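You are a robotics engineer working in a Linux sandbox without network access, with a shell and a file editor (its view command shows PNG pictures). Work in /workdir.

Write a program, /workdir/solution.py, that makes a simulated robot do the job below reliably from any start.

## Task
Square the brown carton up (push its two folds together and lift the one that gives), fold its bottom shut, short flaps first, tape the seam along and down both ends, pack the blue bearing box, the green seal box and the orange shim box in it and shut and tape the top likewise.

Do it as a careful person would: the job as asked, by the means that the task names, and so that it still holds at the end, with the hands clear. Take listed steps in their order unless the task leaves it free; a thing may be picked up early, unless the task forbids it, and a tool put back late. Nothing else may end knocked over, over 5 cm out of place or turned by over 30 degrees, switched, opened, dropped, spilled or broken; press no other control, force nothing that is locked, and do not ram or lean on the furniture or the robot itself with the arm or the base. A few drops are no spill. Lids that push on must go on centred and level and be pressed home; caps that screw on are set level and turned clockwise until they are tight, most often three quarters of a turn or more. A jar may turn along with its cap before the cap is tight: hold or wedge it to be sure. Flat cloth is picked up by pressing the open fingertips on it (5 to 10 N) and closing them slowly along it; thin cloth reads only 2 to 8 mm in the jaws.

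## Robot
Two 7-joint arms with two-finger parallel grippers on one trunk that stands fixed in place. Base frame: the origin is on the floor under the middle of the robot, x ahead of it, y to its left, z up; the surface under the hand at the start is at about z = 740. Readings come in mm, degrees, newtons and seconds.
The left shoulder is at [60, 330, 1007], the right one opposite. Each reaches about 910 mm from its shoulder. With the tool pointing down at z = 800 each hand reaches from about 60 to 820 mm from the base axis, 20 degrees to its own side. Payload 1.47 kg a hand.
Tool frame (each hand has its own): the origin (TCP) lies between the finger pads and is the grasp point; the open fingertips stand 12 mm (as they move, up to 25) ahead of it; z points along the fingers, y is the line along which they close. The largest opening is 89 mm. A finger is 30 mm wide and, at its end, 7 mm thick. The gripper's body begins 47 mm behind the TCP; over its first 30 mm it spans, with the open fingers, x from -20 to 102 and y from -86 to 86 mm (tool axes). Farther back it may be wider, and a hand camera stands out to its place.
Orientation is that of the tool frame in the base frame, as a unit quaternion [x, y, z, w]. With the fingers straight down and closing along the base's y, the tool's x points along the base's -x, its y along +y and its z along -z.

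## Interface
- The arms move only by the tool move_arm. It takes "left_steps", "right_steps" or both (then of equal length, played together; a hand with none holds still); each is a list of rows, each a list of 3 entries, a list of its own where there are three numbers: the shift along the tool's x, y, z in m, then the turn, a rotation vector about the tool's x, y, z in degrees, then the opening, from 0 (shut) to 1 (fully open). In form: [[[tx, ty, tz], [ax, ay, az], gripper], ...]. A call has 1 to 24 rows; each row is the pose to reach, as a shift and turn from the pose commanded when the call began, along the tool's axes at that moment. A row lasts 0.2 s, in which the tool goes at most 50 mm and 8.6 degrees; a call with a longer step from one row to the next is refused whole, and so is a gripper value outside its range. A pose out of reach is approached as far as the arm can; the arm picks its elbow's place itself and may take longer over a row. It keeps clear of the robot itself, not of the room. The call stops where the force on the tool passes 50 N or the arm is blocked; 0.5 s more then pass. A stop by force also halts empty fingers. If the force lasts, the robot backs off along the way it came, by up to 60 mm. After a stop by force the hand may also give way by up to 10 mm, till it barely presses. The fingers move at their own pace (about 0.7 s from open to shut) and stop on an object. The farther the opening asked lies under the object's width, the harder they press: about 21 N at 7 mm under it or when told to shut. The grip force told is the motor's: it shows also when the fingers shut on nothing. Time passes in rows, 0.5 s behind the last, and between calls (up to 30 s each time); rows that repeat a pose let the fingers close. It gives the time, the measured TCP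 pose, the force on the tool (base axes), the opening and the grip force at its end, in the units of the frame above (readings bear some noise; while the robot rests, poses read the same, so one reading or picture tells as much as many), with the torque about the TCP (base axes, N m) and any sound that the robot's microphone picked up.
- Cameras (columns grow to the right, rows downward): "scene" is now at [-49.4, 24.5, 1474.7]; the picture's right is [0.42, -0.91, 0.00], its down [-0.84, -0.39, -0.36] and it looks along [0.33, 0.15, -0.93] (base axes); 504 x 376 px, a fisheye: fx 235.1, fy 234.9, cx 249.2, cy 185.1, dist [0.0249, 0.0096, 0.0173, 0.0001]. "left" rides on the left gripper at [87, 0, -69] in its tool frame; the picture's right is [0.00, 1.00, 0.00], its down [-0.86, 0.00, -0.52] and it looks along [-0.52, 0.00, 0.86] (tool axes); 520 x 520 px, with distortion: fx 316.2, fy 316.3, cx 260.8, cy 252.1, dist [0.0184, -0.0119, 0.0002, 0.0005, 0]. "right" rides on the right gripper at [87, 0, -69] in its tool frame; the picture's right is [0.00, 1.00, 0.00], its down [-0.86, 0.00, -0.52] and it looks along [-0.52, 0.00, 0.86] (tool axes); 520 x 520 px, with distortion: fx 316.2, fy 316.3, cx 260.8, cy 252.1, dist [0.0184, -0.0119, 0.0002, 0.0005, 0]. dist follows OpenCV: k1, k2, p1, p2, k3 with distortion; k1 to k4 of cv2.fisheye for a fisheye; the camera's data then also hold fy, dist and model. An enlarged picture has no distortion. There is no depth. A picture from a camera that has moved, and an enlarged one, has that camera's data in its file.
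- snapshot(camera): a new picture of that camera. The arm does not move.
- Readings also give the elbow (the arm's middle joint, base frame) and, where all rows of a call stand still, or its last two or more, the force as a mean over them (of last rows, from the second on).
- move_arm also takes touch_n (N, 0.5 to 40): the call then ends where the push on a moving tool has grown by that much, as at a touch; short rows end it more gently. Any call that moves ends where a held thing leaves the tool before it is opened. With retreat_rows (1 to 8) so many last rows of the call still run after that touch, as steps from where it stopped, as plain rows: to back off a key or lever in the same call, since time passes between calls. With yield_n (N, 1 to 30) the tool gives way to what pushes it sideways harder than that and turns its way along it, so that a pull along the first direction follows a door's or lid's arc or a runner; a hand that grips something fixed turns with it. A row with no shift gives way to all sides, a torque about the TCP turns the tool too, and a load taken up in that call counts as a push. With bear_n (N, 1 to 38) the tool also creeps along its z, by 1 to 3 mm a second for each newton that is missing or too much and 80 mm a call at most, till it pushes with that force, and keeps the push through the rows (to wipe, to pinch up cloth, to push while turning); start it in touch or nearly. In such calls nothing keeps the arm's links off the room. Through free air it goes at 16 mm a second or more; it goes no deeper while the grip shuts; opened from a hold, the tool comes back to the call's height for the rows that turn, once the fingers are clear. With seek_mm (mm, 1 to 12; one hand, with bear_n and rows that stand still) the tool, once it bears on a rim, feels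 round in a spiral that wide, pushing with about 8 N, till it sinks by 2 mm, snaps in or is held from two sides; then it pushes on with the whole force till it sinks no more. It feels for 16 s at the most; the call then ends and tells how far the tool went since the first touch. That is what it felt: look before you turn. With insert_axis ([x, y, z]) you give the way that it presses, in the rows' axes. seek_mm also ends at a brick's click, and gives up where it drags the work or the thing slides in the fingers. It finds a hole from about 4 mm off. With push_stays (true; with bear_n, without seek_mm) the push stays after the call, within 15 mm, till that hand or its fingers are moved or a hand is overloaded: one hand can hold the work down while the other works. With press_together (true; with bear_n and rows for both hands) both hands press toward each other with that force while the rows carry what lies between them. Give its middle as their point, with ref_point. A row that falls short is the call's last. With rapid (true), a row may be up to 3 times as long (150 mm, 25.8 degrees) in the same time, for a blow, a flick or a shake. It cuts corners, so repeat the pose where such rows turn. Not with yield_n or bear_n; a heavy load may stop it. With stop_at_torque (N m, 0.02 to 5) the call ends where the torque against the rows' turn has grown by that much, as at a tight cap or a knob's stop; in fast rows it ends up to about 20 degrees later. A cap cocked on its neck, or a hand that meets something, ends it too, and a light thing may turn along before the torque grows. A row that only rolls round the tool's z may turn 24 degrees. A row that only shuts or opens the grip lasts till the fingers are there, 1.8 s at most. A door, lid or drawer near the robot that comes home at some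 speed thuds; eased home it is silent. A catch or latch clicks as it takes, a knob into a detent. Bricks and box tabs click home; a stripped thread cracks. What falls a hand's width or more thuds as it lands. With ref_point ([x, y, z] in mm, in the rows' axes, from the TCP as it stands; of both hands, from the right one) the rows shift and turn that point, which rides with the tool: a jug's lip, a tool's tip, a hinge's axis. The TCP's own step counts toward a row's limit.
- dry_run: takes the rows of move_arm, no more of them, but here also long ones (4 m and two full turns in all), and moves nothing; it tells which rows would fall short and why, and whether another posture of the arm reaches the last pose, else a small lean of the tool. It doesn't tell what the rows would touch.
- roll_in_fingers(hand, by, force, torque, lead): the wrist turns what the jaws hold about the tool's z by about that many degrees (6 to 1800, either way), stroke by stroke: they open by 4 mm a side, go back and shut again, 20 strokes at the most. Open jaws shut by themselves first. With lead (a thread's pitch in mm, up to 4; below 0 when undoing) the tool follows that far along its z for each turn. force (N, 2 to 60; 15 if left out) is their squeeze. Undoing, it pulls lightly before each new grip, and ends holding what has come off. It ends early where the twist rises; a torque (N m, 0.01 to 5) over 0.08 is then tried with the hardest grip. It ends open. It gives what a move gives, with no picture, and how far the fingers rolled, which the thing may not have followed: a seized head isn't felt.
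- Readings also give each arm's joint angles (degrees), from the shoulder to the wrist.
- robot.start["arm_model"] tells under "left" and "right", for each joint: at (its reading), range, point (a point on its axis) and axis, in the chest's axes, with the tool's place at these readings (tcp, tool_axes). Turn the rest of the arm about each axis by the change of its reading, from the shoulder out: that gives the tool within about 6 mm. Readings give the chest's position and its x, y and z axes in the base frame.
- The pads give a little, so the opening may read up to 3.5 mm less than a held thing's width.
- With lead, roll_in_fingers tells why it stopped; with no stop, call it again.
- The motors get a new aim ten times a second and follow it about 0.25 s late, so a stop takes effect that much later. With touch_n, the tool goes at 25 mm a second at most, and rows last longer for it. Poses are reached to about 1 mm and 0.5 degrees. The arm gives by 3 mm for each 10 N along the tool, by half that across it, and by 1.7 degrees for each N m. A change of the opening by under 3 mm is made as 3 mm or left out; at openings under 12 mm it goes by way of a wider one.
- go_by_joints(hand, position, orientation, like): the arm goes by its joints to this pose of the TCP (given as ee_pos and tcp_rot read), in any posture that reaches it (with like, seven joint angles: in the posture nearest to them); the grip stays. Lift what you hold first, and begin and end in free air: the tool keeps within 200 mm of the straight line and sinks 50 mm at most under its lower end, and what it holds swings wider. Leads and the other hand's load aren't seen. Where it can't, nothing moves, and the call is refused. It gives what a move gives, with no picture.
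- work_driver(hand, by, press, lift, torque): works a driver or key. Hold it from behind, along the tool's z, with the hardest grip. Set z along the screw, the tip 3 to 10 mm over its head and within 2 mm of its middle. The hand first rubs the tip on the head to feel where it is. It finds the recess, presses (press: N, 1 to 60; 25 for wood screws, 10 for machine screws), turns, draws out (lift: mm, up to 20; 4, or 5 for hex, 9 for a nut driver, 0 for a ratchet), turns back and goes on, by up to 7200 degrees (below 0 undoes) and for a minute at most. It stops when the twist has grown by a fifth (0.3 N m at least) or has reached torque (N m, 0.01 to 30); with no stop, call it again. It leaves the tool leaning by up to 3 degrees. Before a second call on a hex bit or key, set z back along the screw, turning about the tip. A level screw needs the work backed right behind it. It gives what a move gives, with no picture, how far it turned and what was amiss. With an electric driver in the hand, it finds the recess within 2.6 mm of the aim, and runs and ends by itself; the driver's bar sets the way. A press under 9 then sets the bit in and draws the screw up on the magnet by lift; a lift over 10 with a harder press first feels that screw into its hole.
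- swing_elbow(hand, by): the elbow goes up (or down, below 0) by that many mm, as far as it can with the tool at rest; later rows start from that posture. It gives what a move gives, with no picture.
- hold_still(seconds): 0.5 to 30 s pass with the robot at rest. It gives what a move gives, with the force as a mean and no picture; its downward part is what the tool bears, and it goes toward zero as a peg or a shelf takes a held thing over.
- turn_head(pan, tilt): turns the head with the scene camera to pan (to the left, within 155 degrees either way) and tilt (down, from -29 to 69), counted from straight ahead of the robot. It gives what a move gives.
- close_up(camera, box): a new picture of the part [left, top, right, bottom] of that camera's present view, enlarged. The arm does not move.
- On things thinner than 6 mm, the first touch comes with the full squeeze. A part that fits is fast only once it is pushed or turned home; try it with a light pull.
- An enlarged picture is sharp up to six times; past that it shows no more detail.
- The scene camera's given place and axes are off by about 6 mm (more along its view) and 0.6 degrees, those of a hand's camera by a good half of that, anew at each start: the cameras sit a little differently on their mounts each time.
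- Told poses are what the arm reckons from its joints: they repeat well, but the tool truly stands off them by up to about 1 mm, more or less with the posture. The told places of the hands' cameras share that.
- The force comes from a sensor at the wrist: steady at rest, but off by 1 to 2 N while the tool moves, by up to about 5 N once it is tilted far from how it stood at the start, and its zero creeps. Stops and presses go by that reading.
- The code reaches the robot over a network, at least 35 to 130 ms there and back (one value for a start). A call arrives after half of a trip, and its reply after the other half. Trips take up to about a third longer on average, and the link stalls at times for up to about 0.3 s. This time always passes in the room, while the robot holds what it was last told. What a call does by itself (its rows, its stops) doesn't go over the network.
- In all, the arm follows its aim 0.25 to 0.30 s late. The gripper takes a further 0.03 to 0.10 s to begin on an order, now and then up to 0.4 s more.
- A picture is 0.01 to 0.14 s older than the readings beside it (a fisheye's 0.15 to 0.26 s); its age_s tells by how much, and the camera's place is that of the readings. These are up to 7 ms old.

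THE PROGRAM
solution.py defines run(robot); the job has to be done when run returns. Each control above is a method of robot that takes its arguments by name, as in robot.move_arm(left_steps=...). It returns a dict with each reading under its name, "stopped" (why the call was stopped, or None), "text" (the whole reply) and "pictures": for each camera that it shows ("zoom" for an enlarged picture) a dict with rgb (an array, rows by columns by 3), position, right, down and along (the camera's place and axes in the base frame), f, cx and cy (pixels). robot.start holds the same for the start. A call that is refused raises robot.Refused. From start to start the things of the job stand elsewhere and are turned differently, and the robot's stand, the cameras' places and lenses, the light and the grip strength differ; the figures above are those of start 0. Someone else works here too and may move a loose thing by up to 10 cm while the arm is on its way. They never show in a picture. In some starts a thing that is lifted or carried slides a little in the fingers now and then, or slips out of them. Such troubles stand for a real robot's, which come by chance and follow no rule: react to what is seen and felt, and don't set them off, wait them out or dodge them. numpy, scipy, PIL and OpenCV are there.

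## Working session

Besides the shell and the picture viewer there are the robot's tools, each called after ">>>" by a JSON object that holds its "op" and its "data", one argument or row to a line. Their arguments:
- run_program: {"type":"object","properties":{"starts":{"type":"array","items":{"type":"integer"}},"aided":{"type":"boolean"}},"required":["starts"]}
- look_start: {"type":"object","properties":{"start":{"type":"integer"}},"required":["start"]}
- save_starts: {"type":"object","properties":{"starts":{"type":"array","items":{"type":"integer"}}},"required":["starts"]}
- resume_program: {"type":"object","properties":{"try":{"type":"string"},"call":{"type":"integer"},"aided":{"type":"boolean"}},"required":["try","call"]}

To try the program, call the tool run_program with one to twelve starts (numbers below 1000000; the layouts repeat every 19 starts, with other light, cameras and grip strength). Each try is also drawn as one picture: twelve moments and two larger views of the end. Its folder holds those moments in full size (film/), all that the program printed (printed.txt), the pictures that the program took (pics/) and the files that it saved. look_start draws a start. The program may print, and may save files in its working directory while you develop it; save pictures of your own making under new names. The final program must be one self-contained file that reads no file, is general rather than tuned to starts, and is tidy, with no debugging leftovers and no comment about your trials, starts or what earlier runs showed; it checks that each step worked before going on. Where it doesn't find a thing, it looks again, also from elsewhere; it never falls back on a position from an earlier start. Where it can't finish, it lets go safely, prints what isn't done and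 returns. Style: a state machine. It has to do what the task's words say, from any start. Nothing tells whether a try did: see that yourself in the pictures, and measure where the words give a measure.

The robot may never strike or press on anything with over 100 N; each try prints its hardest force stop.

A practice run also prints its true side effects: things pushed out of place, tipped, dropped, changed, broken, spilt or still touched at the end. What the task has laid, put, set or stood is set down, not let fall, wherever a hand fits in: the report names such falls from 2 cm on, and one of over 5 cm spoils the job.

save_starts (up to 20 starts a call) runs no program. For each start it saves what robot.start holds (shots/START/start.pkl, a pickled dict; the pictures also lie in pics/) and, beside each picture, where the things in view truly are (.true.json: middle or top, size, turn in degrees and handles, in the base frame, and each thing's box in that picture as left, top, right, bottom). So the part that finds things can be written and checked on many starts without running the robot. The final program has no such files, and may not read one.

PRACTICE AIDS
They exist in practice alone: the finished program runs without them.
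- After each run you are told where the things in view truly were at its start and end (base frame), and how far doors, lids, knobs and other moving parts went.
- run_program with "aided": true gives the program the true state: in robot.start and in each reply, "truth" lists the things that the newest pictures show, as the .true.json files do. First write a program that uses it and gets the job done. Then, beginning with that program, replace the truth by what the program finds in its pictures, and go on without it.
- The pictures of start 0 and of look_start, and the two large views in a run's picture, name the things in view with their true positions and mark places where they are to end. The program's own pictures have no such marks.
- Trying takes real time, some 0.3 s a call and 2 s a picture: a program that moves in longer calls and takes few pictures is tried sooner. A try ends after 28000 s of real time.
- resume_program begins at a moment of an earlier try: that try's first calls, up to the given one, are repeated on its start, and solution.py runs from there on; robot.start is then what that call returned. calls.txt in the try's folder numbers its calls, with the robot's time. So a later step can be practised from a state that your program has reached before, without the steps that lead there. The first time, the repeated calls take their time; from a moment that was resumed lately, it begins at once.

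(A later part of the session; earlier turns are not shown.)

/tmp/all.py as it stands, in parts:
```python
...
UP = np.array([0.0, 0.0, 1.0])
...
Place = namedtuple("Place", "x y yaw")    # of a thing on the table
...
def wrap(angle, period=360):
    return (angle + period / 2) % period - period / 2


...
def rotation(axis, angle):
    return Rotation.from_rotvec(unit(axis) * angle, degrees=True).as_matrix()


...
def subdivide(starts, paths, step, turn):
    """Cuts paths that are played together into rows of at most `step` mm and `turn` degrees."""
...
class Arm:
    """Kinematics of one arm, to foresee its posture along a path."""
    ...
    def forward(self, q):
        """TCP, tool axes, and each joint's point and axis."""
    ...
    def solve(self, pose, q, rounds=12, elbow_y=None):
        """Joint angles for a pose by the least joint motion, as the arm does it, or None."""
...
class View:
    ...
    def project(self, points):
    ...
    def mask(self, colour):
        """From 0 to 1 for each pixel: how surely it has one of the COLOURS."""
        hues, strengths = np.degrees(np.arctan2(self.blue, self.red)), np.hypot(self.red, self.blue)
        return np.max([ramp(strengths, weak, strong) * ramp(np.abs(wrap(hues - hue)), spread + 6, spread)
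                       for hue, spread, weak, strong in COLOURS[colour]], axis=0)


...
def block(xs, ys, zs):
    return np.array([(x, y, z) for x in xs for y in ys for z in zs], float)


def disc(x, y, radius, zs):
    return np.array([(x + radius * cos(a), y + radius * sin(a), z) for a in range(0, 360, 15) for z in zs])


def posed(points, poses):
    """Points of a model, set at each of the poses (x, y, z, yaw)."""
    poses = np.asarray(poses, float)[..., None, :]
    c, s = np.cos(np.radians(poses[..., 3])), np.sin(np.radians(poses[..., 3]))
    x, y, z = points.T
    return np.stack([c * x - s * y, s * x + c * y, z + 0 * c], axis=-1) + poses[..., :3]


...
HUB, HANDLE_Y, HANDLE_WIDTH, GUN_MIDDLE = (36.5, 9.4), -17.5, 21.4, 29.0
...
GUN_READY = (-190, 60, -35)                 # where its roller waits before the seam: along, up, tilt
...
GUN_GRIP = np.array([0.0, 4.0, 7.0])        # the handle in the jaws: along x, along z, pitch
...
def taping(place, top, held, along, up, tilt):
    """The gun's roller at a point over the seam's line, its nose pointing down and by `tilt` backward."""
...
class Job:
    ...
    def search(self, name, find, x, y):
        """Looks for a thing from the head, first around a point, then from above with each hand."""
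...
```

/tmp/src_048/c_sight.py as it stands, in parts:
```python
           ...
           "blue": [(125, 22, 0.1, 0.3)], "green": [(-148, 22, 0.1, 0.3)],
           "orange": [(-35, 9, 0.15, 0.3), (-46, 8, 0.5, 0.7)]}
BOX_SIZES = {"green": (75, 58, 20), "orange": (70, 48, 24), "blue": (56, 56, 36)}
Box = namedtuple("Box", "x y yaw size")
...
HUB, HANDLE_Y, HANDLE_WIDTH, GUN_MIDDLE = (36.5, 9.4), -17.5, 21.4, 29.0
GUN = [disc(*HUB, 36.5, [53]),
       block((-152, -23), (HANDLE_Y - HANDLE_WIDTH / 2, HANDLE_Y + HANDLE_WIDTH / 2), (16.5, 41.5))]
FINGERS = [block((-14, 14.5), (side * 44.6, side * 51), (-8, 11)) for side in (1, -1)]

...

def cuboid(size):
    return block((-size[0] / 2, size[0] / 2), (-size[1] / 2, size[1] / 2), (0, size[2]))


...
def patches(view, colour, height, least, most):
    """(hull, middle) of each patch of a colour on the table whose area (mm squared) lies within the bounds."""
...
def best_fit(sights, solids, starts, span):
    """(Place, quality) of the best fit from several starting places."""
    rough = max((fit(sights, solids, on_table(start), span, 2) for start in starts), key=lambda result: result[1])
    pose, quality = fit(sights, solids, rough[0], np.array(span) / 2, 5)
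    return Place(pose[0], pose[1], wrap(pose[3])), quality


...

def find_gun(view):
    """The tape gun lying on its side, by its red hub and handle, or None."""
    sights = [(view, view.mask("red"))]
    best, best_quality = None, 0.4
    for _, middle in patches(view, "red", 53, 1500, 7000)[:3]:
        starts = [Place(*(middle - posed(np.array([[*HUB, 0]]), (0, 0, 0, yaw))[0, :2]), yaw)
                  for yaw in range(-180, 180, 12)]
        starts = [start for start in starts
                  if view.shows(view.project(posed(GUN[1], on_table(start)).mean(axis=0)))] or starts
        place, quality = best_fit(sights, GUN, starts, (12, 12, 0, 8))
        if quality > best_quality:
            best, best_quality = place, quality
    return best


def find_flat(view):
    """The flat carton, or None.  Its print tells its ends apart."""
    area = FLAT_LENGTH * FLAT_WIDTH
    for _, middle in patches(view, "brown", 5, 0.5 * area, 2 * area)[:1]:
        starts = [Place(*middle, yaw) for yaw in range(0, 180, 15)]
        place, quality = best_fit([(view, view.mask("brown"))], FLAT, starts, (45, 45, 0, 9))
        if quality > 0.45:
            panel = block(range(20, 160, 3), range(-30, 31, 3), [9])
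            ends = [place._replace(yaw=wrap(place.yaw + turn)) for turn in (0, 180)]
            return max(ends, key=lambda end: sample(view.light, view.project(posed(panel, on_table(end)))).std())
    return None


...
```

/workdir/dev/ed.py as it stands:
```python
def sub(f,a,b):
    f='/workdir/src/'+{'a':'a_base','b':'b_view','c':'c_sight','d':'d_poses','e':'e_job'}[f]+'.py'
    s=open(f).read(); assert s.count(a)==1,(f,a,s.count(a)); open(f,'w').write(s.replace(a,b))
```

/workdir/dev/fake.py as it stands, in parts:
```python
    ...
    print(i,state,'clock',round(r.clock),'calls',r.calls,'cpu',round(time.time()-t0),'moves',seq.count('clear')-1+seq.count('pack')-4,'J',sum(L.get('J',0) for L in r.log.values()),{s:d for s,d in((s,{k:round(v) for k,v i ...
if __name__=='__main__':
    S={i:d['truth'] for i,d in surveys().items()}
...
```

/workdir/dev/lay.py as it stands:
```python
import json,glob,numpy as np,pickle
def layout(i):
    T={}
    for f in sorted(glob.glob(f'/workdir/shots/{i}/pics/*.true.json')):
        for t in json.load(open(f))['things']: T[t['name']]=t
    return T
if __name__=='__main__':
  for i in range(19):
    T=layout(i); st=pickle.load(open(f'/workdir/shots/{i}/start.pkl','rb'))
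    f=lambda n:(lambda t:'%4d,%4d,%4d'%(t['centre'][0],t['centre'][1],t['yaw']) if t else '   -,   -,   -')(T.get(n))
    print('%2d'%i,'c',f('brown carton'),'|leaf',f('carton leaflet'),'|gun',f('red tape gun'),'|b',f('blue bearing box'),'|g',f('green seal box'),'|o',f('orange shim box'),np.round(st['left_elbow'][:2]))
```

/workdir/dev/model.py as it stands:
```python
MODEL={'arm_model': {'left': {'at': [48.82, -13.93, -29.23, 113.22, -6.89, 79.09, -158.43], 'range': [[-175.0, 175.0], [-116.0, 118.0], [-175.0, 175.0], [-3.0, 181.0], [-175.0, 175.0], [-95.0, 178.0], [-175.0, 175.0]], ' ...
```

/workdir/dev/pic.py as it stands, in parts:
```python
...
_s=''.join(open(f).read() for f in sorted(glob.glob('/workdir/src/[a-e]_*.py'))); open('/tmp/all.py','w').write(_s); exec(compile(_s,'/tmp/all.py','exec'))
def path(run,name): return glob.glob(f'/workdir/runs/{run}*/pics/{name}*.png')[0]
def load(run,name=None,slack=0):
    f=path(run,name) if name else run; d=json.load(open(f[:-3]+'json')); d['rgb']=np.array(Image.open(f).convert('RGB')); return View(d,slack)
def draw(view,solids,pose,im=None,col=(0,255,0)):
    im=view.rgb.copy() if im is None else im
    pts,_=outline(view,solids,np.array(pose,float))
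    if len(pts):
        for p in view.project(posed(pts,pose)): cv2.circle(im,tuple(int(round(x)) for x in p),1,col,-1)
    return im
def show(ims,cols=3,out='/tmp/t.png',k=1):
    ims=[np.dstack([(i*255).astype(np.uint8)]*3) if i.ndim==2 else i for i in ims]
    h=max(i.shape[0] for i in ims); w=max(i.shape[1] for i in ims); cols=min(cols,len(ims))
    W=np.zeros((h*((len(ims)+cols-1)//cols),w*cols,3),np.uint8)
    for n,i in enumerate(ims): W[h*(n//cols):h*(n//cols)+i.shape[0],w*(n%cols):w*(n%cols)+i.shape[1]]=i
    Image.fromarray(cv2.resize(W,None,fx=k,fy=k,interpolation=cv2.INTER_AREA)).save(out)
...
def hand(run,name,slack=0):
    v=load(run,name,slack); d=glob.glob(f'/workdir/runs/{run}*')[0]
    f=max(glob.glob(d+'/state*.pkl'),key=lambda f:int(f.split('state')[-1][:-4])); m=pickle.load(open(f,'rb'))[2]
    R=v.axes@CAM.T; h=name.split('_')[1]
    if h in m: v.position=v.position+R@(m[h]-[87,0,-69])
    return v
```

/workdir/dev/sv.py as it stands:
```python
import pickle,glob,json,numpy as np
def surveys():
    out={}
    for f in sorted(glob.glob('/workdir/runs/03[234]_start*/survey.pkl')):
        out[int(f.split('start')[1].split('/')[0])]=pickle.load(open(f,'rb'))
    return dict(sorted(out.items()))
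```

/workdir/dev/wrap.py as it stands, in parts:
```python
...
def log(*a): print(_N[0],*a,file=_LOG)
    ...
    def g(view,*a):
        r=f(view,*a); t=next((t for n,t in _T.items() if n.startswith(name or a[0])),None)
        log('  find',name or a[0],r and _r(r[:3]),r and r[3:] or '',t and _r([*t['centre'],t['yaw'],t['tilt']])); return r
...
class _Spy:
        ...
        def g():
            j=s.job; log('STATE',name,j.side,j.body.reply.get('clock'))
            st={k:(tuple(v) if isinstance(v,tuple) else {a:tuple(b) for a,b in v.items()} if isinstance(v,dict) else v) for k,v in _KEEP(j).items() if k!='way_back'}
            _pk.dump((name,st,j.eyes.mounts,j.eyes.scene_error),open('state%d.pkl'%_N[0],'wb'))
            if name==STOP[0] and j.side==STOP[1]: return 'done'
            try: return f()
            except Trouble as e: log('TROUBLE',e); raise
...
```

View /tmp/t.png

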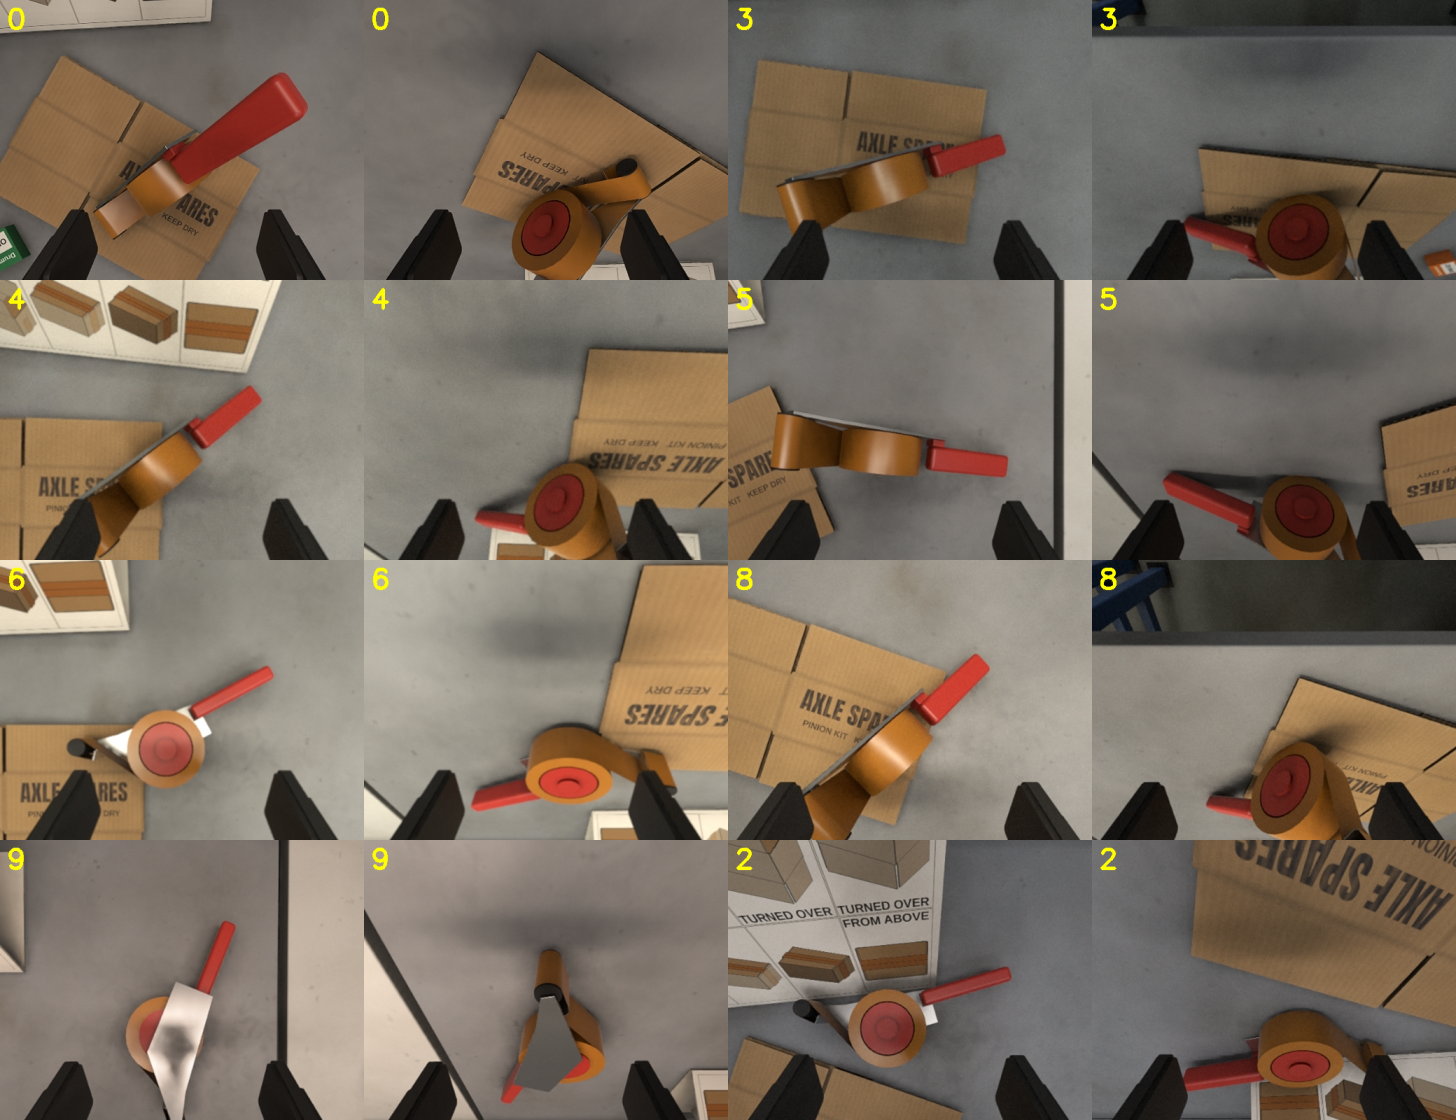

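```bash
cd /workdir && for s in 5 9; do awk '/STATE tape/{n++} n==1&&/ (mo|sw) r/{match($0,/q\([^)]*\)/); print $2,$3, substr($0,RSTART,RLENGTH)} /STATE lay/{exit}' runs/048_start$s/log.txt | head -24 | tail -17; echo; done; cat dev/model.py | cut -c1-200 | head -5; sed -n 1,12p dev/fake.py | cut -c1-200
```

```text
mo r(590,-202,1087) q(-35,7,30,141,-46,-56,38)
mo r(570,-168,1099) q(-31,0,32,146,-38,-55,28)
mo r(531,-100,1108) q(-24,-9,41,152,-17,-51,12)
mo r(503,-54,1110) q(-24,-14,53,154,-3,-49,4)
mo r(503,-52,1109) q(-24,-14,54,154,-3,-49,4)
sw r(502,-52,1109) q(13,-8,21,154,6,-49,-9)
mo r(477,-9,1109) q(17,-6,31,151,24,-50,-25)
sw r(477,-9,1109) q(17,-6,31,151,24,-50,-25)
mo r(449,38,1106) q(22,0,39,145,41,-55,-43)
sw r(449,38,1106) q(22,0,39,145,41,-55,-43)
mo r(415,96,1095) q(37,12,37,134,54,-65,-66)
sw r(415,96,1095) q(37,12,37,134,54,-66,-66)
mo r(388,142,1079) q(46,23,36,124,57,-74,-83)
mo r(366,180,1054) q(54,32,33,115,58,-80,-96)
mo r(357,195,1037) q(58,37,32,111,57,-82,-98)
mo r(358,192,1023) q(57,38,31,112,56,-83,-96)
mo r(359,190,1023) q(57,38,31,113,56,-83,-95)

mo r(571,-170,1103) q(-31,0,32,146,-38,-55,29)
mo r(532,-103,1112) q(-24,-10,41,152,-18,-51,13)
mo r(505,-56,1113) q(-25,-14,53,154,-3,-49,5)
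mo r(504,-55,1113) q(-25,-14,54,154,-3,-49,4)
sw r(504,-55,1113) q(8,-9,26,154,6,-49,-8)
mo r(479,-12,1113) q(11,-7,36,151,24,-50,-24)
sw r(479,-12,1113) q(11,-7,36,151,24,-50,-24)
mo r(452,36,1110) q(15,0,46,144,41,-55,-43)
sw r(452,36,1110) q(15,0,46,144,41,-55,-43)
mo r(418,94,1099) q(27,14,48,133,54,-67,-69)
sw r(418,94,1099) q(64,10,8,134,54,-61,-62)
mo r(391,140,1082) q(69,19,10,124,60,-67,-77)
mo r(370,177,1056) q(74,28,9,116,63,-72,-90)
mo r(359,195,1037) q(76,33,9,112,64,-73,-91)
mo r(361,192,1024) q(75,34,9,113,63,-74,-88)
mo r(362,190,1024) q(75,34,9,114,62,-74,-88)
mo r(363,189,1025) q(75,34,9,114,62,-74,-88)

MODEL={'arm_model': {'left': {'at': [48.82, -13.93, -29.23, 113.22, -6.89, 79.09, -158.43], 'range': [[-175.0, 175.0], [-116.0, 118.0], [-175.0, 175.0], [-3.0, 181.0], [-175.0, 175.0], [-95.0, 178.0],
import sys,pickle,time,glob; sys.path.insert(0,'/workdir/dev')
from sv import surveys
from lay import layout
exec(compile(''.join(open(f).read() for f in sorted(glob.glob('/workdir/src/[a-e]_*.py'))),'/tmp/all.py','exec'))
open('/tmp/all.py','w').write(''.join(open(f).read() for f in sorted(glob.glob('/workdir/src/[a-e]_*.py'))))
N={'blue':'blue bearing box','green':'green seal box','orange':'orange shim box'}
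def balls(arm,q,g):
    p,R,pts,ax=arm.forward(q); B=[]
    for a,b,r,n in((pts[1],pts[2],55,6),(pts[2],pts[3],52,2),(pts[3],pts[4],48,8),(pts[4],pts[6],48,3),(pts[6],p-R[:,2]*90,42,3)):
        B+=[(*(a+(b-a)*f),r) for f in np.linspace(0,1,n)]
    B=[(*b[:3],b[3]+(8 if 6<=i<=9 else 0)) for i,b in enumerate(B)]
    w=45+40*g
```

```bash
cd /workdir && cat > /tmp/k.py <<'E'
exec(open('dev/pic.py').read()); exec(open('dev/model.py').read())
start=dict(MODEL); start.setdefault('chest axes',np.eye(3).tolist()); start.setdefault('chest position',[0,0,1007])
arm=Arm(start,'right'); np.set_printoptions(precision=0,suppress=True,linewidth=200)
PTS=[GUN_READY,(-150,40,-30),(-150,-48,-40),(-119,-48,-40),(-119,-4,-40),(-121,5,-30),(-118,10,-18),(-109,11,-8),(-68,11,4),(-31,11,9),(5,10,14),(40,10,20),(70,10,32),(92,10,43),(104,10,55),(116,2,58),(112,-48,58),(119,-48,36),(160,-48,36),(160,36,36),(100,36,20),(-60,36,5),GUN_READY]
def follow(q,path):
    out=[q]
    for a,b in zip(path,path[1:]):
        for pose in subdivide([a],[[b]],8,3)[0]:
            q=arm.solve(pose,q,30)
            if q is None: return out
        out.append(q)
    return out
def with_q2(pose,q,q2):
    for t in np.linspace(q[2],q2,20):
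        for _ in range(20):
            p,R,pts,sp=arm.forward(q); e=np.r_[(pose.p-p)/200,Rotation.from_matrix(pose.R@R.T).as_rotvec(),math.radians(t-q[2])]
            J=np.vstack([np.cross(sp,p-pts).T/200,sp.T,np.eye(7)[2]]); q=q+np.degrees(J.T@np.linalg.solve(J@J.T+1e-4*np.eye(7),e))
    return q
if __name__=='__main__':
  for top in (914,840):
    path=[taping(Place(495,-28,-60),top,GUN_GRIP,*p) for p in PTS]
    q0=arm.solve(path[0],np.array([-5,23,-21,114,-65,-69,79.]),50)
    for q2 in (26,0,-20,-40,-55,-70):
        qs=follow(with_q2(path[0],q0,q2),path)
        print(top,q2,len(qs),'margin %d'%min(np.minimum(q-arm.low,arm.high-q).min() for q in qs),'lowest elbow %d'%min(arm.forward(q)[2][3,2] for q in qs))
        for i in (0,3,9,12,16,22):
            if i<len(qs): print('      ',i,qs[i],arm.forward(qs[i])[2][3])
E
python3 /tmp/k.py
```

```text
914 26 23 margin 27 lowest elbow 1037
       0 [-44.  21.  26. 117. -71. -55.  71.] [ 184. -418. 1263.]
       3 [-37.  32.  26. 133. -53. -63.  45.] [ 231. -431. 1229.]
       9 [-24. -13.  51. 153.  -4. -49.   4.] [  44. -278. 1300.]
       12 [-35. -42.  91. 144.  32. -34. -13.] [ -70. -174. 1224.]
       16 [-36. -82. 101. 131.  44. -15. -12.] [-145. -117. 1038.]
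       22 [-25.  20.   5. 117. -68. -61.  75.] [ 196. -390. 1265.]
914 0 23 margin 5 lowest elbow 1180
       0 [-21.  20.   0. 116. -68. -62.  75.] [ 198. -384. 1265.]
       3 [-16.  30.   3. 132. -51. -71.  53.] [ 245. -381. 1235.]
       9 [  4.  -9.  27. 153.   3. -48.  -6.] [  59. -306. 1304.]
       12 [ 23.  15.  52. 133.  53. -68. -69.] [ 142. -251. 1282.]
       16 [ 50.  46.  39. 112.  49. -89. -97.] [ 189. -125. 1181.]
       22 [-12.  20. -11. 116. -66. -65.  77.] [ 204. -370. 1264.]
914 -20 23 margin 11 lowest elbow 1195
       0 [ -4.  21. -20. 116. -65. -67.  79.] [ 210. -358. 1263.]
       3 [  1.  31. -15. 130. -49. -77.  60.] [ 255. -342. 1232.]
       9 [ 26.  -8.   8. 153.   6. -49. -11.] [  67. -319. 1304.]
       12 [ 42.  11.  30. 134.  53. -64. -64.] [ 115. -244. 1287.]
       16 [ 60.  41.  26. 113.  55. -83. -91.] [ 154. -120. 1196.]
       22 [  5.  23. -30. 115. -63. -70.  81.] [ 216. -343. 1260.]
914 -40 23 margin 10 lowest elbow 1205
       0 [ 13.  25. -40. 115. -61. -74.  83.] [ 224. -327. 1256.]
       3 [ 16.  35. -33. 129. -46. -84.  67.] [ 265. -300. 1221.]
       9 [ 48.  -8. -13. 153.   9. -49. -16.] [  76. -330. 1304.]
       12 [ 64.   9.   7. 135.  54. -61. -61.] [  98. -239. 1288.]
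       16 [ 75.  38.   7. 114.  60. -76. -85.] [ 110. -114. 1205.]
       22 [ 21.  29. -51. 114. -58. -78.  86.] [ 235. -305. 1247.]
914 -55 23 margin 5 lowest elbow 1143
       0 [ 24.  31. -55. 113. -57. -80.  88.] [ 240. -297. 1242.]
       3 [ 27.  41. -46. 128. -42. -89.  75.] [ 274. -264. 1204.]
       9 [ 70.  -9. -33. 153.  12. -50. -21.] [  86. -343. 1303.]
       12 [ 84.   9. -14. 135.  54. -58. -59.] [  83. -235. 1288.]
       16 [ 91.  38. -11. 116.  65. -68. -79.] [  65. -108. 1205.]
       22 [ 92. -63. -89. 133. -34. -14.   2.] [ 124. -587. 1143.]
914 -70 23 margin 0 lowest elbow 1016
       0 [ 33.  42. -70. 112. -50. -89.  96.] [ 263. -258. 1213.]
       3 [ 35.  49. -57. 126. -37. -94.  83.] [ 281. -228. 1178.]
       9 [ 113.   56. -111.  148.  -34.  -64.   63.] [  15.  -98. 1187.]
       12 [ 138.   75. -111.  143.  -36.  -35.   67.] [-113. -106. 1100.]
       16 [144.  89. -97. 132. -40. -14.  67.] [-147. -117. 1016.]
       22 [ 28.  34. -60. 113. -55. -83.  90.] [ 247. -283. 1234.]
840 26 23 margin 2 lowest elbow 1135
       0 [-43.  30.  26. 122. -65. -58.  56.] [ 214. -443. 1236.]
       3 [-36.  46.  25. 131. -52. -67.  34.] [ 271. -455. 1176.]
       9 [ -5.   9.  40. 154.   7. -65. -17.] [ 148. -304. 1290.]
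       12 [ 29.  28.  44. 135.  44. -79. -62.] [ 190. -216. 1249.]
       16 [ 55.  56.  31. 109.  46. -92. -90.] [ 192.  -96. 1136.]
       22 [-43.  30.  26. 122. -65. -58.  56.] [ 214. -442. 1236.]
840 0 23 margin 8 lowest elbow 1149
       0 [-20.  28.   0. 120. -61. -67.  63.] [ 233. -394. 1240.]
       3 [-16.  43.   4. 129. -48. -77.  45.] [ 290. -391. 1186.]
       9 [ 18.   7.  16. 154.   6. -65. -13.] [ 138. -289. 1291.]
       12 [ 45.  23.  26. 136.  46. -74. -56.] [ 154. -204. 1260.]
       16 [ 64.  52.  20. 110.  52. -86. -83.] [ 158.  -88. 1150.]
       22 [-19.  28.  -2. 120. -61. -68.  63.] [ 235. -391. 1240.]
840 -20 23 margin 10 lowest elbow 1158
       0 [ -3.  30. -20. 119. -58. -74.  68.] [ 248. -358. 1236.]
       3 [  0.  44. -14. 127. -44. -84.  54.] [ 301. -341. 1181.]
       9 [ 39.   7.  -6. 155.   5. -64. -10.] [ 131. -279. 1292.]
       12 [ 63.  20.   6. 137.  46. -70. -50.] [ 123. -193. 1264.]
       16 [ 77.  49.   5. 112.  58. -79. -76.] [ 114.  -80. 1159.]
       22 [ -1.  30. -23. 119. -57. -75.  69.] [ 250. -352. 1235.]
840 -40 23 margin 3 lowest elbow 1152
       0 [ 14.  36. -40. 118. -53. -82.  75.] [ 265. -315. 1222.]
       3 [ 15.  49. -30. 125. -39. -91.  64.] [ 309. -289. 1165.]
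       9 [ 68.   8. -36. 155.   3. -64.  -5.] [ 121. -263. 1291.]
       12 [ 91.  22. -24. 139.  47. -63. -41.] [  78. -178. 1262.]
       16 [ 99.  51. -21. 114.  66. -65. -66.] [  36.  -71. 1152.]
       22 [ 16.  37. -43. 117. -52. -83.  76.] [ 268. -309. 1219.]
840 -55 23 margin 0 lowest elbow 1058
       0 [ 24.  44. -55. 116. -47. -89.  83.] [ 282. -277. 1198.]
       3 [ 23.  53. -39. 124. -35. -95.  70.] [ 312. -261. 1150.]
       9 [ 96.  16. -67. 155.  -1. -64.   6.] [  99. -226. 1283.]
       12 [125.  36. -62. 143.  42. -50. -20.] [ -12. -147. 1230.]
       16 [132.  74. -58. 119.  78. -32. -48.] [-100.  -85. 1058.]
       22 [ 21.  41. -50. 117. -49. -87.  80.] [ 276. -289. 1207.]
840 -70 23 margin -2 lowest elbow 1058
       0 [ 33.  57. -70. 114. -37. -98.  95.] [ 301. -235. 1153.]
       3 [ 23.  53. -39. 124. -35. -95.  70.] [ 312. -261. 1150.]
       9 [ 96.  16. -67. 155.  -1. -64.   6.] [  99. -226. 1283.]
       12 [125.  36. -62. 143.  42. -50. -20.] [ -12. -147. 1230.]
       16 [132.  74. -58. 119.  78. -32. -48.] [-100.  -85. 1058.]
       22 [ 21.  41. -50. 117. -49. -87.  80.] [ 276. -289. 1207.]
```

```bash
cd /workdir && cat > /tmp/g.py <<'E'
exec(open('dev/pic.py').read())
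import re,ast,time
HANDLE=block((-152,-23),(HANDLE_Y-HANDLE_WIDTH/2,HANDLE_Y+HANDLE_WIDTH/2),(16.5,41.5))
ROLL=disc(*HUB,53,(5,53)); ROLLER=disc(141,-52,12,(5,53))
WEB=np.array([(x,y,z) for x,y in((68,52),(150,-44),(148,-45)) for z in(5,53)],float)
def resting(solids,roll,pitch):
    R=rotation((0,-1,0),pitch)@rotation((1,0,0),roll)
    low=((np.vstack([HANDLE,ROLL,ROLLER,[(36,0,0),(36,9,58)]])-(0,0,29))@R.T)[:,2].min()
    return [(s-(0,0,29))@R.T-UP*low for s in solids],-low
CRES=ROLL[ROLL[:,1]>22]
RESTS={'A':resting([ROLL,HANDLE],0,0),'E2':resting([ROLL,HANDLE,WEB,ROLLER],-90,20.5),'E3':resting([ROLL,HANDLE,WEB,ROLLER],-90,-51),'E1':resting([ROLL,HANDLE,WEB],90,-7),'B':resting([CRES,HANDLE],180,0)}
if __name__=='__main__':
  print({k:round(v[1]) for k,v in RESTS.items()})
  ims=[]
  for s in (0,3,5,6,9):
    d=f'/workdir/runs/049_start{s}'
    t=ast.literal_eval(re.search('TRUTH (.*)',open(d+'/log.txt').read()).group(1))
    k={0:'E3',3:'E2',5:'E2',6:'A',9:'B'}[s]; z=t['centre'][2]-RESTS[k][1]; print(s,z,t['handles'])
    for f in (sorted(glob.glob(d+'/pics/*zoom.png'))[-1],sorted(glob.glob(d+'/pics/*right.png'))[-2]):
        v=load(f); m=np.maximum(v.mask('red'),v.mask('orange'))
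        ims+=[cv2.resize(draw(v,RESTS[k][0],(*t['centre'][:2],z,t['yaw'])),(520,520)),cv2.resize(m,(520,520))]
  show(ims,cols=4,k=0.6)
E
python3 /tmp/g.py
```

```text
{'A': 29, 'E2': 49, 'E3': 89, 'E1': 81, 'B': 29}
0 749.2128170247394 [[602.0, -250.0, 919.0]]
3 750.2218523235751 [[550.0, -236.0, 775.0]]
5 740.2218523235751 [[656.0, -574.0, 772.0]]
6 743.0 [[780.0, -471.0, 767.0]]
9 738.0 [[783.0, -608.0, 761.0]]
```

View /tmp/t.png

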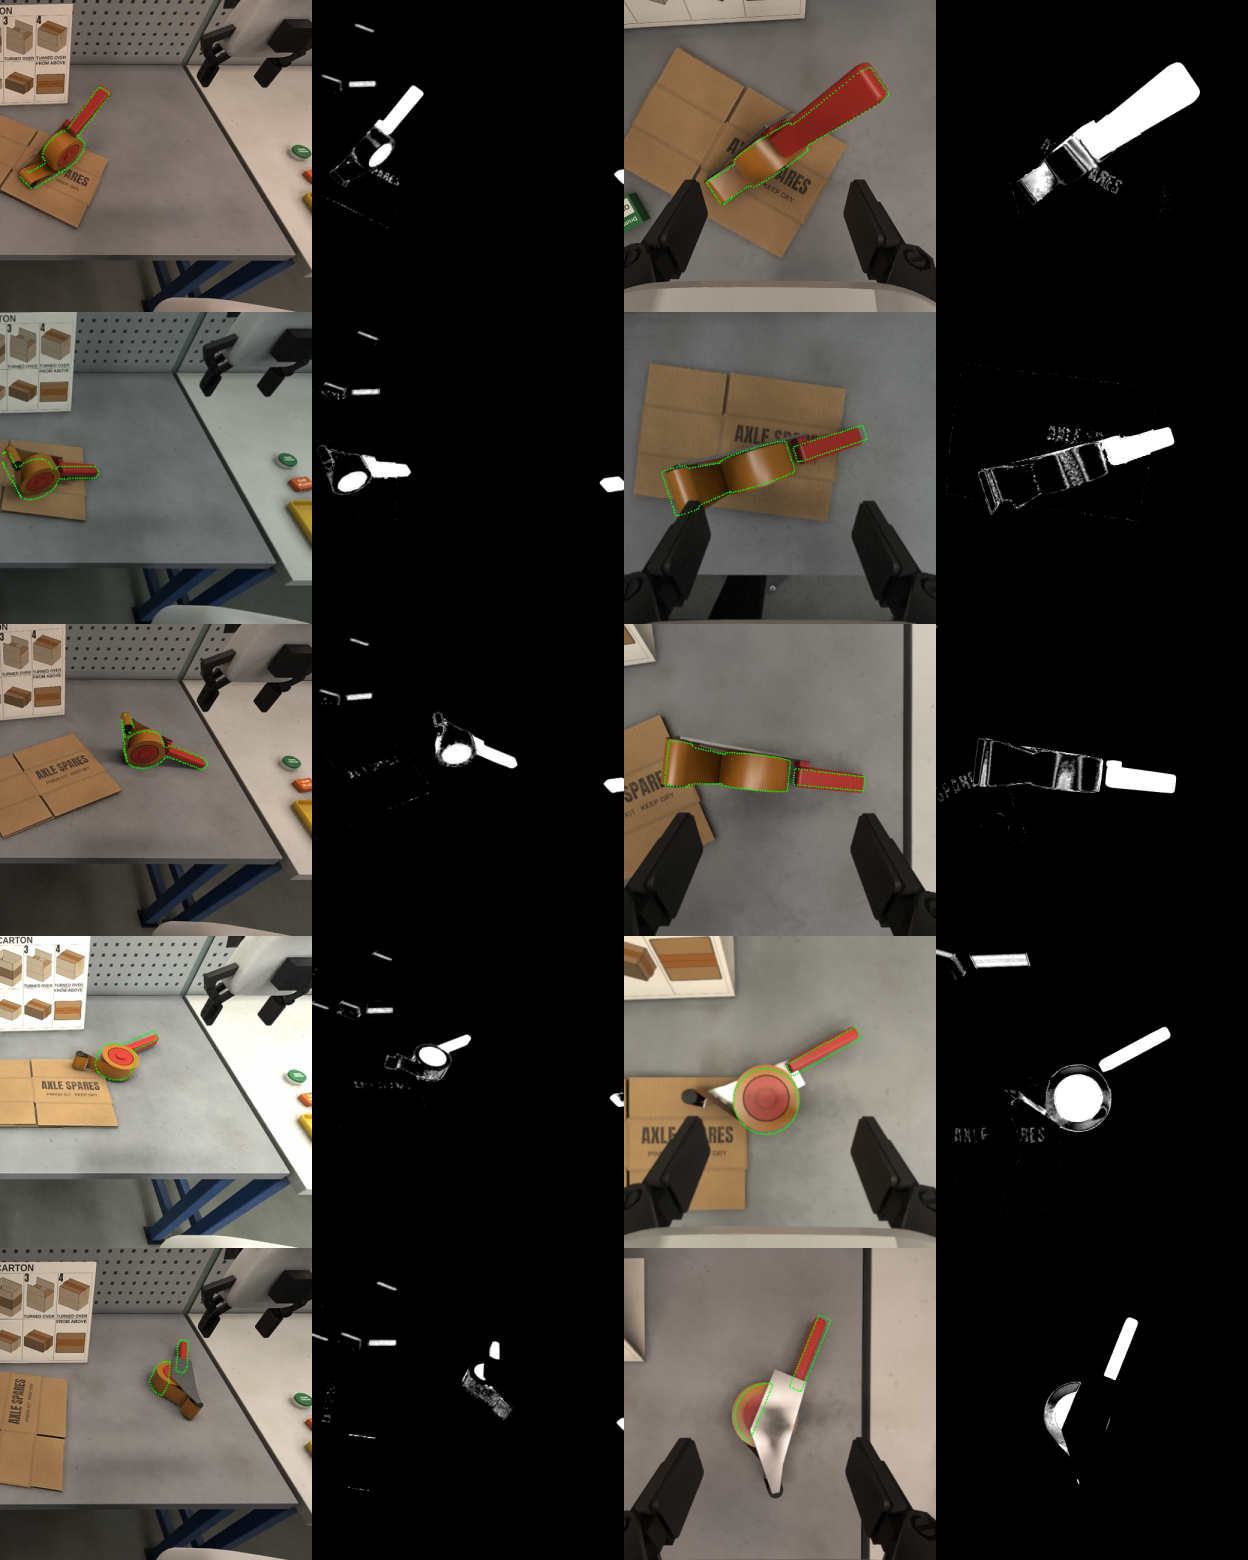

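```bash
cd /workdir && cat > /tmp/g2.py <<'E'
exec(open('/tmp/g.py').read().split("if __name__")[0])
np.set_printoptions(precision=2,suppress=True,linewidth=200)
for s,k in {0:'E3',3:'E2',4:'E2',5:'E2',8:'E2',6:'A',2:'A',10:'A',9:'B'}.items():
    d=f'/workdir/runs/049_start{s}'
    t=ast.literal_eval(re.search('TRUTH (.*)',open(d+'/log.txt').read()).group(1)); z=t['centre'][2]-RESTS[k][1]
    for f in (sorted(glob.glob(d+'/pics/*zoom.png'))[-1],sorted(glob.glob(d+'/pics/*right.png'))[-2]):
        v=load(f); m=np.zeros(v.rgb.shape[:2],np.uint8)
        cv2.fillConvexPoly(m,cv2.convexHull(v.project(posed(RESTS[k][0][0],(*t['centre'][:2],z,t['yaw']))).astype(np.int32)),1)
        m=cv2.erode(m,np.ones((7,7)))>0; h=np.degrees(np.arctan2(v.blue,v.red)); st=np.hypot(v.red,v.blue)
        a=m&(h<-28); b=(v.mask('brown')>0.9)&~(cv2.dilate(m.astype(np.uint8),np.ones((41,41)))>0)
        print(s,k,f[-9:-4],'roll hue',np.percentile(h[a],[5,50,95]).round(),'st',np.percentile(st[a],[5,25,50,95]),'| brown',np.percentile(h[b],[5,50,95]).round() if b.any() else '',np.percentile(st[b],[5,50,90]) if b.any() else '')
E
python3 /tmp/g2.py
```

```text
0 E3 _zoom roll hue [-64. -61. -41.] st [0.69 0.77 0.86 0.97] | brown [-57. -55. -52.] [0.3  0.38 0.48]
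0 E3 right roll hue [-64. -59. -41.] st [0.22 0.42 0.79 0.95] | brown [-57. -55. -54.] [0.33 0.38 0.39]
3 E2 _zoom roll hue [-65. -60. -42.] st [0.42 0.79 0.86 1.03] | brown [-56. -54. -51.] [0.29 0.38 0.53]
3 E2 right roll hue [-66. -61. -47.] st [0.29 0.53 0.87 1.08] | brown [-61. -55. -53.] [0.35 0.39 0.41]
4 E2 _zoom roll hue [-63. -59. -38.] st [0.28 0.61 0.75 0.95] | brown [-57. -55. -52.] [0.29 0.38 0.42]
4 E2 right roll hue [-66. -61. -47.] st [0.33 0.66 0.87 1.06] | brown [-59. -56. -52.] [0.31 0.38 0.63]
5 E2 _zoom roll hue [-63. -59. -40.] st [0.6  0.69 0.76 0.98] | brown [-57. -55. -52.] [0.31 0.38 0.4 ]
5 E2 right roll hue [-66. -59. -45.] st [0.29 0.46 0.83 1.11] | brown [-64. -56. -53.] [0.32 0.39 0.95]
8 E2 _zoom roll hue [-64. -60. -42.] st [0.32 0.55 0.79 0.92] | brown [-59. -57. -51.] [0.29 0.37 0.42]
8 E2 right roll hue [-65. -62. -47.] st [0.25 0.62 0.89 1.05] | brown [-61. -59. -55.] [0.33 0.38 0.49]
6 A _zoom roll hue [-62. -59. -39.] st [0.56 0.77 0.84 0.97] | brown [-57. -56. -51.] [0.3  0.38 0.41]
6 A right roll hue [-60. -49. -37.] st [0.27 0.36 0.45 0.8 ] | brown [-58. -56. -51.] [0.3  0.38 0.42]
2 A _zoom roll hue [-61. -59. -41.] st [0.69 0.76 0.81 0.94] | brown [-57. -55. -51.] [0.31 0.38 0.4 ]
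2 A right roll hue [-62. -50. -38.] st [0.31 0.37 0.54 0.9 ] | brown [-58. -55. -51.] [0.3  0.39 0.41]
10 A _zoom roll hue [-61. -58. -41.] st [0.34 0.69 0.76 0.89] | brown [-58. -55. -51.] [0.3  0.38 0.45]
10 A right roll hue [-61. -49. -38.] st [0.33 0.41 0.49 0.86] | brown [-58. -56. -51.] [0.3  0.39 0.6 ]
9 B _zoom roll hue [-64. -58. -47.] st [0.51 0.68 0.73 0.94] | brown [-58. -56. -52.] [0.3  0.38 0.42]
9 B right roll hue [-56. -46. -33.] st [0.03 0.3  0.42 0.61] | brown  
```

```bash
cd /workdir && python3 - <<'E'
exec(open('dev/ed.py').read())
sub('c','''           "orange": [(-35, 9, 0.15, 0.3), (-46, 8, 0.5, 0.7)]}
''','''           "orange": [(-35, 9, 0.15, 0.3), (-46, 8, 0.5, 0.7)], "amber": [(-42, 6, 0.12, 0.25), (-56, 11, 0.48, 0.65)]}
''')
sub('c','''GUN = [disc(*HUB, 36.5, [53]),
       block((-152, -23), (HANDLE_Y - HANDLE_WIDTH / 2, HANDLE_Y + HANDLE_WIDTH / 2), (16.5, 41.5))]
''','''HANDLE = block((-152, -23), (HANDLE_Y - HANDLE_WIDTH / 2, HANDLE_Y + HANDLE_WIDTH / 2), (16.5, 41.5))
RED_PARTS = [disc(*HUB, 36.5, [53]), HANDLE]
ROLL, ROLLER = disc(*HUB, 53, (5, 53)), disc(141, -52, 12, (5, 53))
WHOLE_GUN = [HANDLE, ROLL, ROLLER, np.vstack([block([68], [52], (5, 53)), block((148, 150), [-44], (5, 53))])]
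# The ways in which it can lie: its roll about the nose and its pitch; where along the handle it is then gripped;
# by how much it is to be tipped toward lying hub up, and how far to the side the edge lies that it tips over.
Rest = namedtuple("Rest", "roll pitch grip tip edge")
HUB_UP, HUB_DOWN = Rest(0, 0, -42, 0, 0), Rest(180, 0, -75, 74, -63)
RESTS = [HUB_UP, HUB_DOWN, Rest(-90, 20.5, -85, 42, -24), Rest(-90, -51, -130, 42, -24), Rest(90, 7, -70, -42, 24)]
Gun = namedtuple("Gun", "x y yaw rest")
''')
sub('c','''def cuboid(size):''','''def resting(points, rest):
    """Points of the gun's model as it lies in one of its RESTS."""
    R, middle = rotation((0, -1, 0), rest.pitch) @ rotation((1, 0, 0), rest.roll), UP * GUN_MIDDLE
    height = max(GUN_MIDDLE, -((np.vstack(WHOLE_GUN) - middle) @ R.T)[:, 2].min())
    return (points - middle) @ R.T + UP * height


def cuboid(size):''')
s=open('src/c_sight.py').read()
a=s.index('def find_gun(view):'); b=s.index('def find_flat(view):')
s=s[:a]+'''def find_gun(view):
    """The tape gun, or None.  Hub up, its red parts tell its place best."""
    red = view.mask("red")
    reds = [middle for _, middle in patches(view, "red", 45, 600, 16000)[:3]]

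    def best(rest, mask, solids, anchor):
        solids, anchor = [resting(solid, rest) for solid in solids], resting(anchor.mean(axis=0), rest)
        starts = [Place(*(middle - rotation(UP, yaw)[:2] @ anchor), yaw) for middle in reds for yaw in range(0, 360, 15)]
        place, quality = best_fit([(view, mask)], solids, starts, (18, 18, 0, 9))
        return quality, Gun(*place, rest)

    if not reds:
        return None
    quality, gun = best(HUB_UP, red, RED_PARTS, ROLL)
    if quality > 0.7:
        return gun
    mask = np.maximum(red, view.mask("amber"))
    shown = {HUB_UP: [HANDLE, ROLL], HUB_DOWN: [HANDLE[[0, 1, 2, 3]], ROLL[ROLL[:, 1] > 22]]}
    fits = [best(rest, mask, shown.get(rest, WHOLE_GUN), HANDLE) for rest in RESTS]
    print([round(f[0], 2) for f in [(quality,)] + fits])
    quality, gun = max(fits)
    return gun if quality > 0.4 else None


'''+s[b:]
s=s.replace("HANDLE[[0, 1, 2, 3]]","np.minimum(HANDLE, (-45, 0, 99))")
open('src/c_sight.py','w').write(s)
E
cat > /tmp/g3.py <<'E'
exec(open('dev/pic.py').read())
import re,ast,time
for s,k in {0:3,3:2,4:2,5:2,8:2,6:0,2:0,10:0,9:1}.items():
    d=f'/workdir/runs/049_start{s}'
    t=ast.literal_eval(re.search('TRUTH (.*)',open(d+'/log.txt').read()).group(1))
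    for f in (sorted(glob.glob(d+'/pics/*zoom.png'))[-1],sorted(glob.glob(d+'/pics/*right.png'))[-2]):
        v=load(f,slack=5 if 'zoom' in f else 0); t0=time.time(); g=find_gun(v)
        print('   ',s,k,f[-9:-4],g and (RESTS.index(g.rest),round(g.x-t['centre'][0]),round(g.y-t['centre'][1]),round(wrap(g.yaw-t['yaw']))),'%.1fs'%(time.time()-t0))
E
python3 /tmp/g3.py
```

```text
[np.float64(0.36), np.float64(0.29), np.float64(0.28), np.float64(0.28), np.float64(0.6), np.float64(0.27)]
    0 3 _zoom (3, 14, -1, -4) 2.8s
[np.float64(0.23), np.float64(0.22), np.float64(0.19), np.float64(0.25), np.float64(0.29), np.float64(0.32)]
    0 3 right None 2.4s
[np.float64(0.41), np.float64(0.4), np.float64(0.31), np.float64(0.48), np.float64(0.43), np.float64(0.4)]
    3 2 _zoom (2, 23, -11, -4) 2.8s
[np.float64(0.11), np.float64(0.16), np.float64(0.17), np.float64(0.26), np.float64(0.22), np.float64(0.23)]
    3 2 right None 2.4s
[np.float64(0.33), np.float64(0.45), np.float64(0.28), np.float64(0.62), np.float64(0.33), np.float64(0.36)]
    4 2 _zoom (2, -13, 7, -1) 2.8s
[np.float64(0.1), np.float64(0.18), np.float64(0.2), np.float64(0.33), np.float64(0.27), np.float64(0.31)]
    4 2 right None 2.4s
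[np.float64(0.35), np.float64(0.5), np.float64(0.38), np.float64(0.65), np.float64(0.25), np.float64(0.32)]
    5 2 _zoom (2, 8, 2, -2) 2.8s
[np.float64(0.1), np.float64(0.2), np.float64(0.22), np.float64(0.38), np.float64(0.26), np.float64(0.26)]
    5 2 right None 2.4s
[np.float64(0.31), np.float64(0.43), np.float64(0.27), np.float64(0.59), np.float64(0.45), np.float64(0.35)]
    8 2 _zoom (2, 4, -1, -1) 2.9s
[np.float64(0.11), np.float64(0.17), np.float64(0.24), np.float64(0.33), np.float64(0.21), np.float64(0.26)]
    8 2 right None 2.4s
    6 0 _zoom (0, 0, -12, -2) 0.3s
    6 0 right (0, 5, 1, 0) 0.5s
    2 0 _zoom (0, 3, 0, 0) 0.3s
    2 0 right (0, 3, 0, 0) 0.6s
    10 0 _zoom (0, 16, -14, 0) 0.3s
    10 0 right (0, 4, 0, 0) 0.6s
[np.float64(0.28), np.float64(0.35), np.float64(0.51), np.float64(0.31), np.float64(0.24), np.float64(0.26)]
    9 1 _zoom (1, 0, -2, 1) 2.7s
[np.float64(0.15), np.float64(0.4), np.float64(0.57), np.float64(0.28), np.float64(0.2), np.float64(0.26)]
    9 1 right (1, 2, 5, 0) 4.7s
```

```bash
cd /workdir && python3 - <<'E'
exec(open('dev/ed.py').read())
sub('c','''    mask = np.maximum(red, view.mask("amber"))
''','''    mask, view.slack = np.maximum(red, view.mask("amber")), 5
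''')
sub('c','round(f[0], 2) for','round(float(f[0]), 2) for')
E
sed -i "s/v=load(f,slack=5 if 'zoom' in f else 0)/v=load(f,slack=5) if 'zoom' in f else hand(f'049_start{s}\/',f.split('\/')[-1][:-4])/" /tmp/g3.py; sed -i "s#glob.glob(f'/workdir/runs/{run}\*/pics/{name}\*.png')\[0\]#glob.glob(f'/workdir/runs/{run}/pics/{name}*.png' if run[-1]=='/' else f'/workdir/runs/{run}*/pics/{name}*.png')[0]#; s#d=glob.glob(f'/workdir/runs/{run}\*')\[0\]#d=f'/workdir/runs/{run}' if run[-1]=='/' else glob.glob(f'/workdir/runs/{run}*')[0]#" dev/pic.py; python3 /tmp/g3.py | grep -B1 right | grep -v '^--'
```

```text
[0.22, 0.31, 0.23, 0.34, 0.48, 0.45]
    0 3 right (3, 51, -73, -175) 2.5s
[0.11, 0.25, 0.25, 0.49, 0.38, 0.41]
    3 2 right (2, -3, 1, -1) 2.4s
[0.1, 0.28, 0.25, 0.55, 0.46, 0.5]
    4 2 right (2, 0, -2, 1) 2.5s
[0.1, 0.28, 0.26, 0.69, 0.4, 0.5]
    5 2 right (2, 0, -2, 0) 2.6s
[0.12, 0.27, 0.28, 0.52, 0.42, 0.47]
    8 2 right (2, 0, -1, 0) 2.7s
    6 0 _zoom (0, 0, -12, -2) 0.3s
    6 0 right (0, 1, 0, 0) 0.6s
    2 0 _zoom (0, 3, 0, 0) 0.3s
    2 0 right (0, 0, -1, 0) 0.6s
    10 0 _zoom (0, 16, -14, 0) 0.3s
    10 0 right (0, -1, 0, 0) 0.6s
[0.15, 0.44, 0.76, 0.43, 0.22, 0.36]
    9 1 right (1, 2, 2, -1) 4.9s
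```

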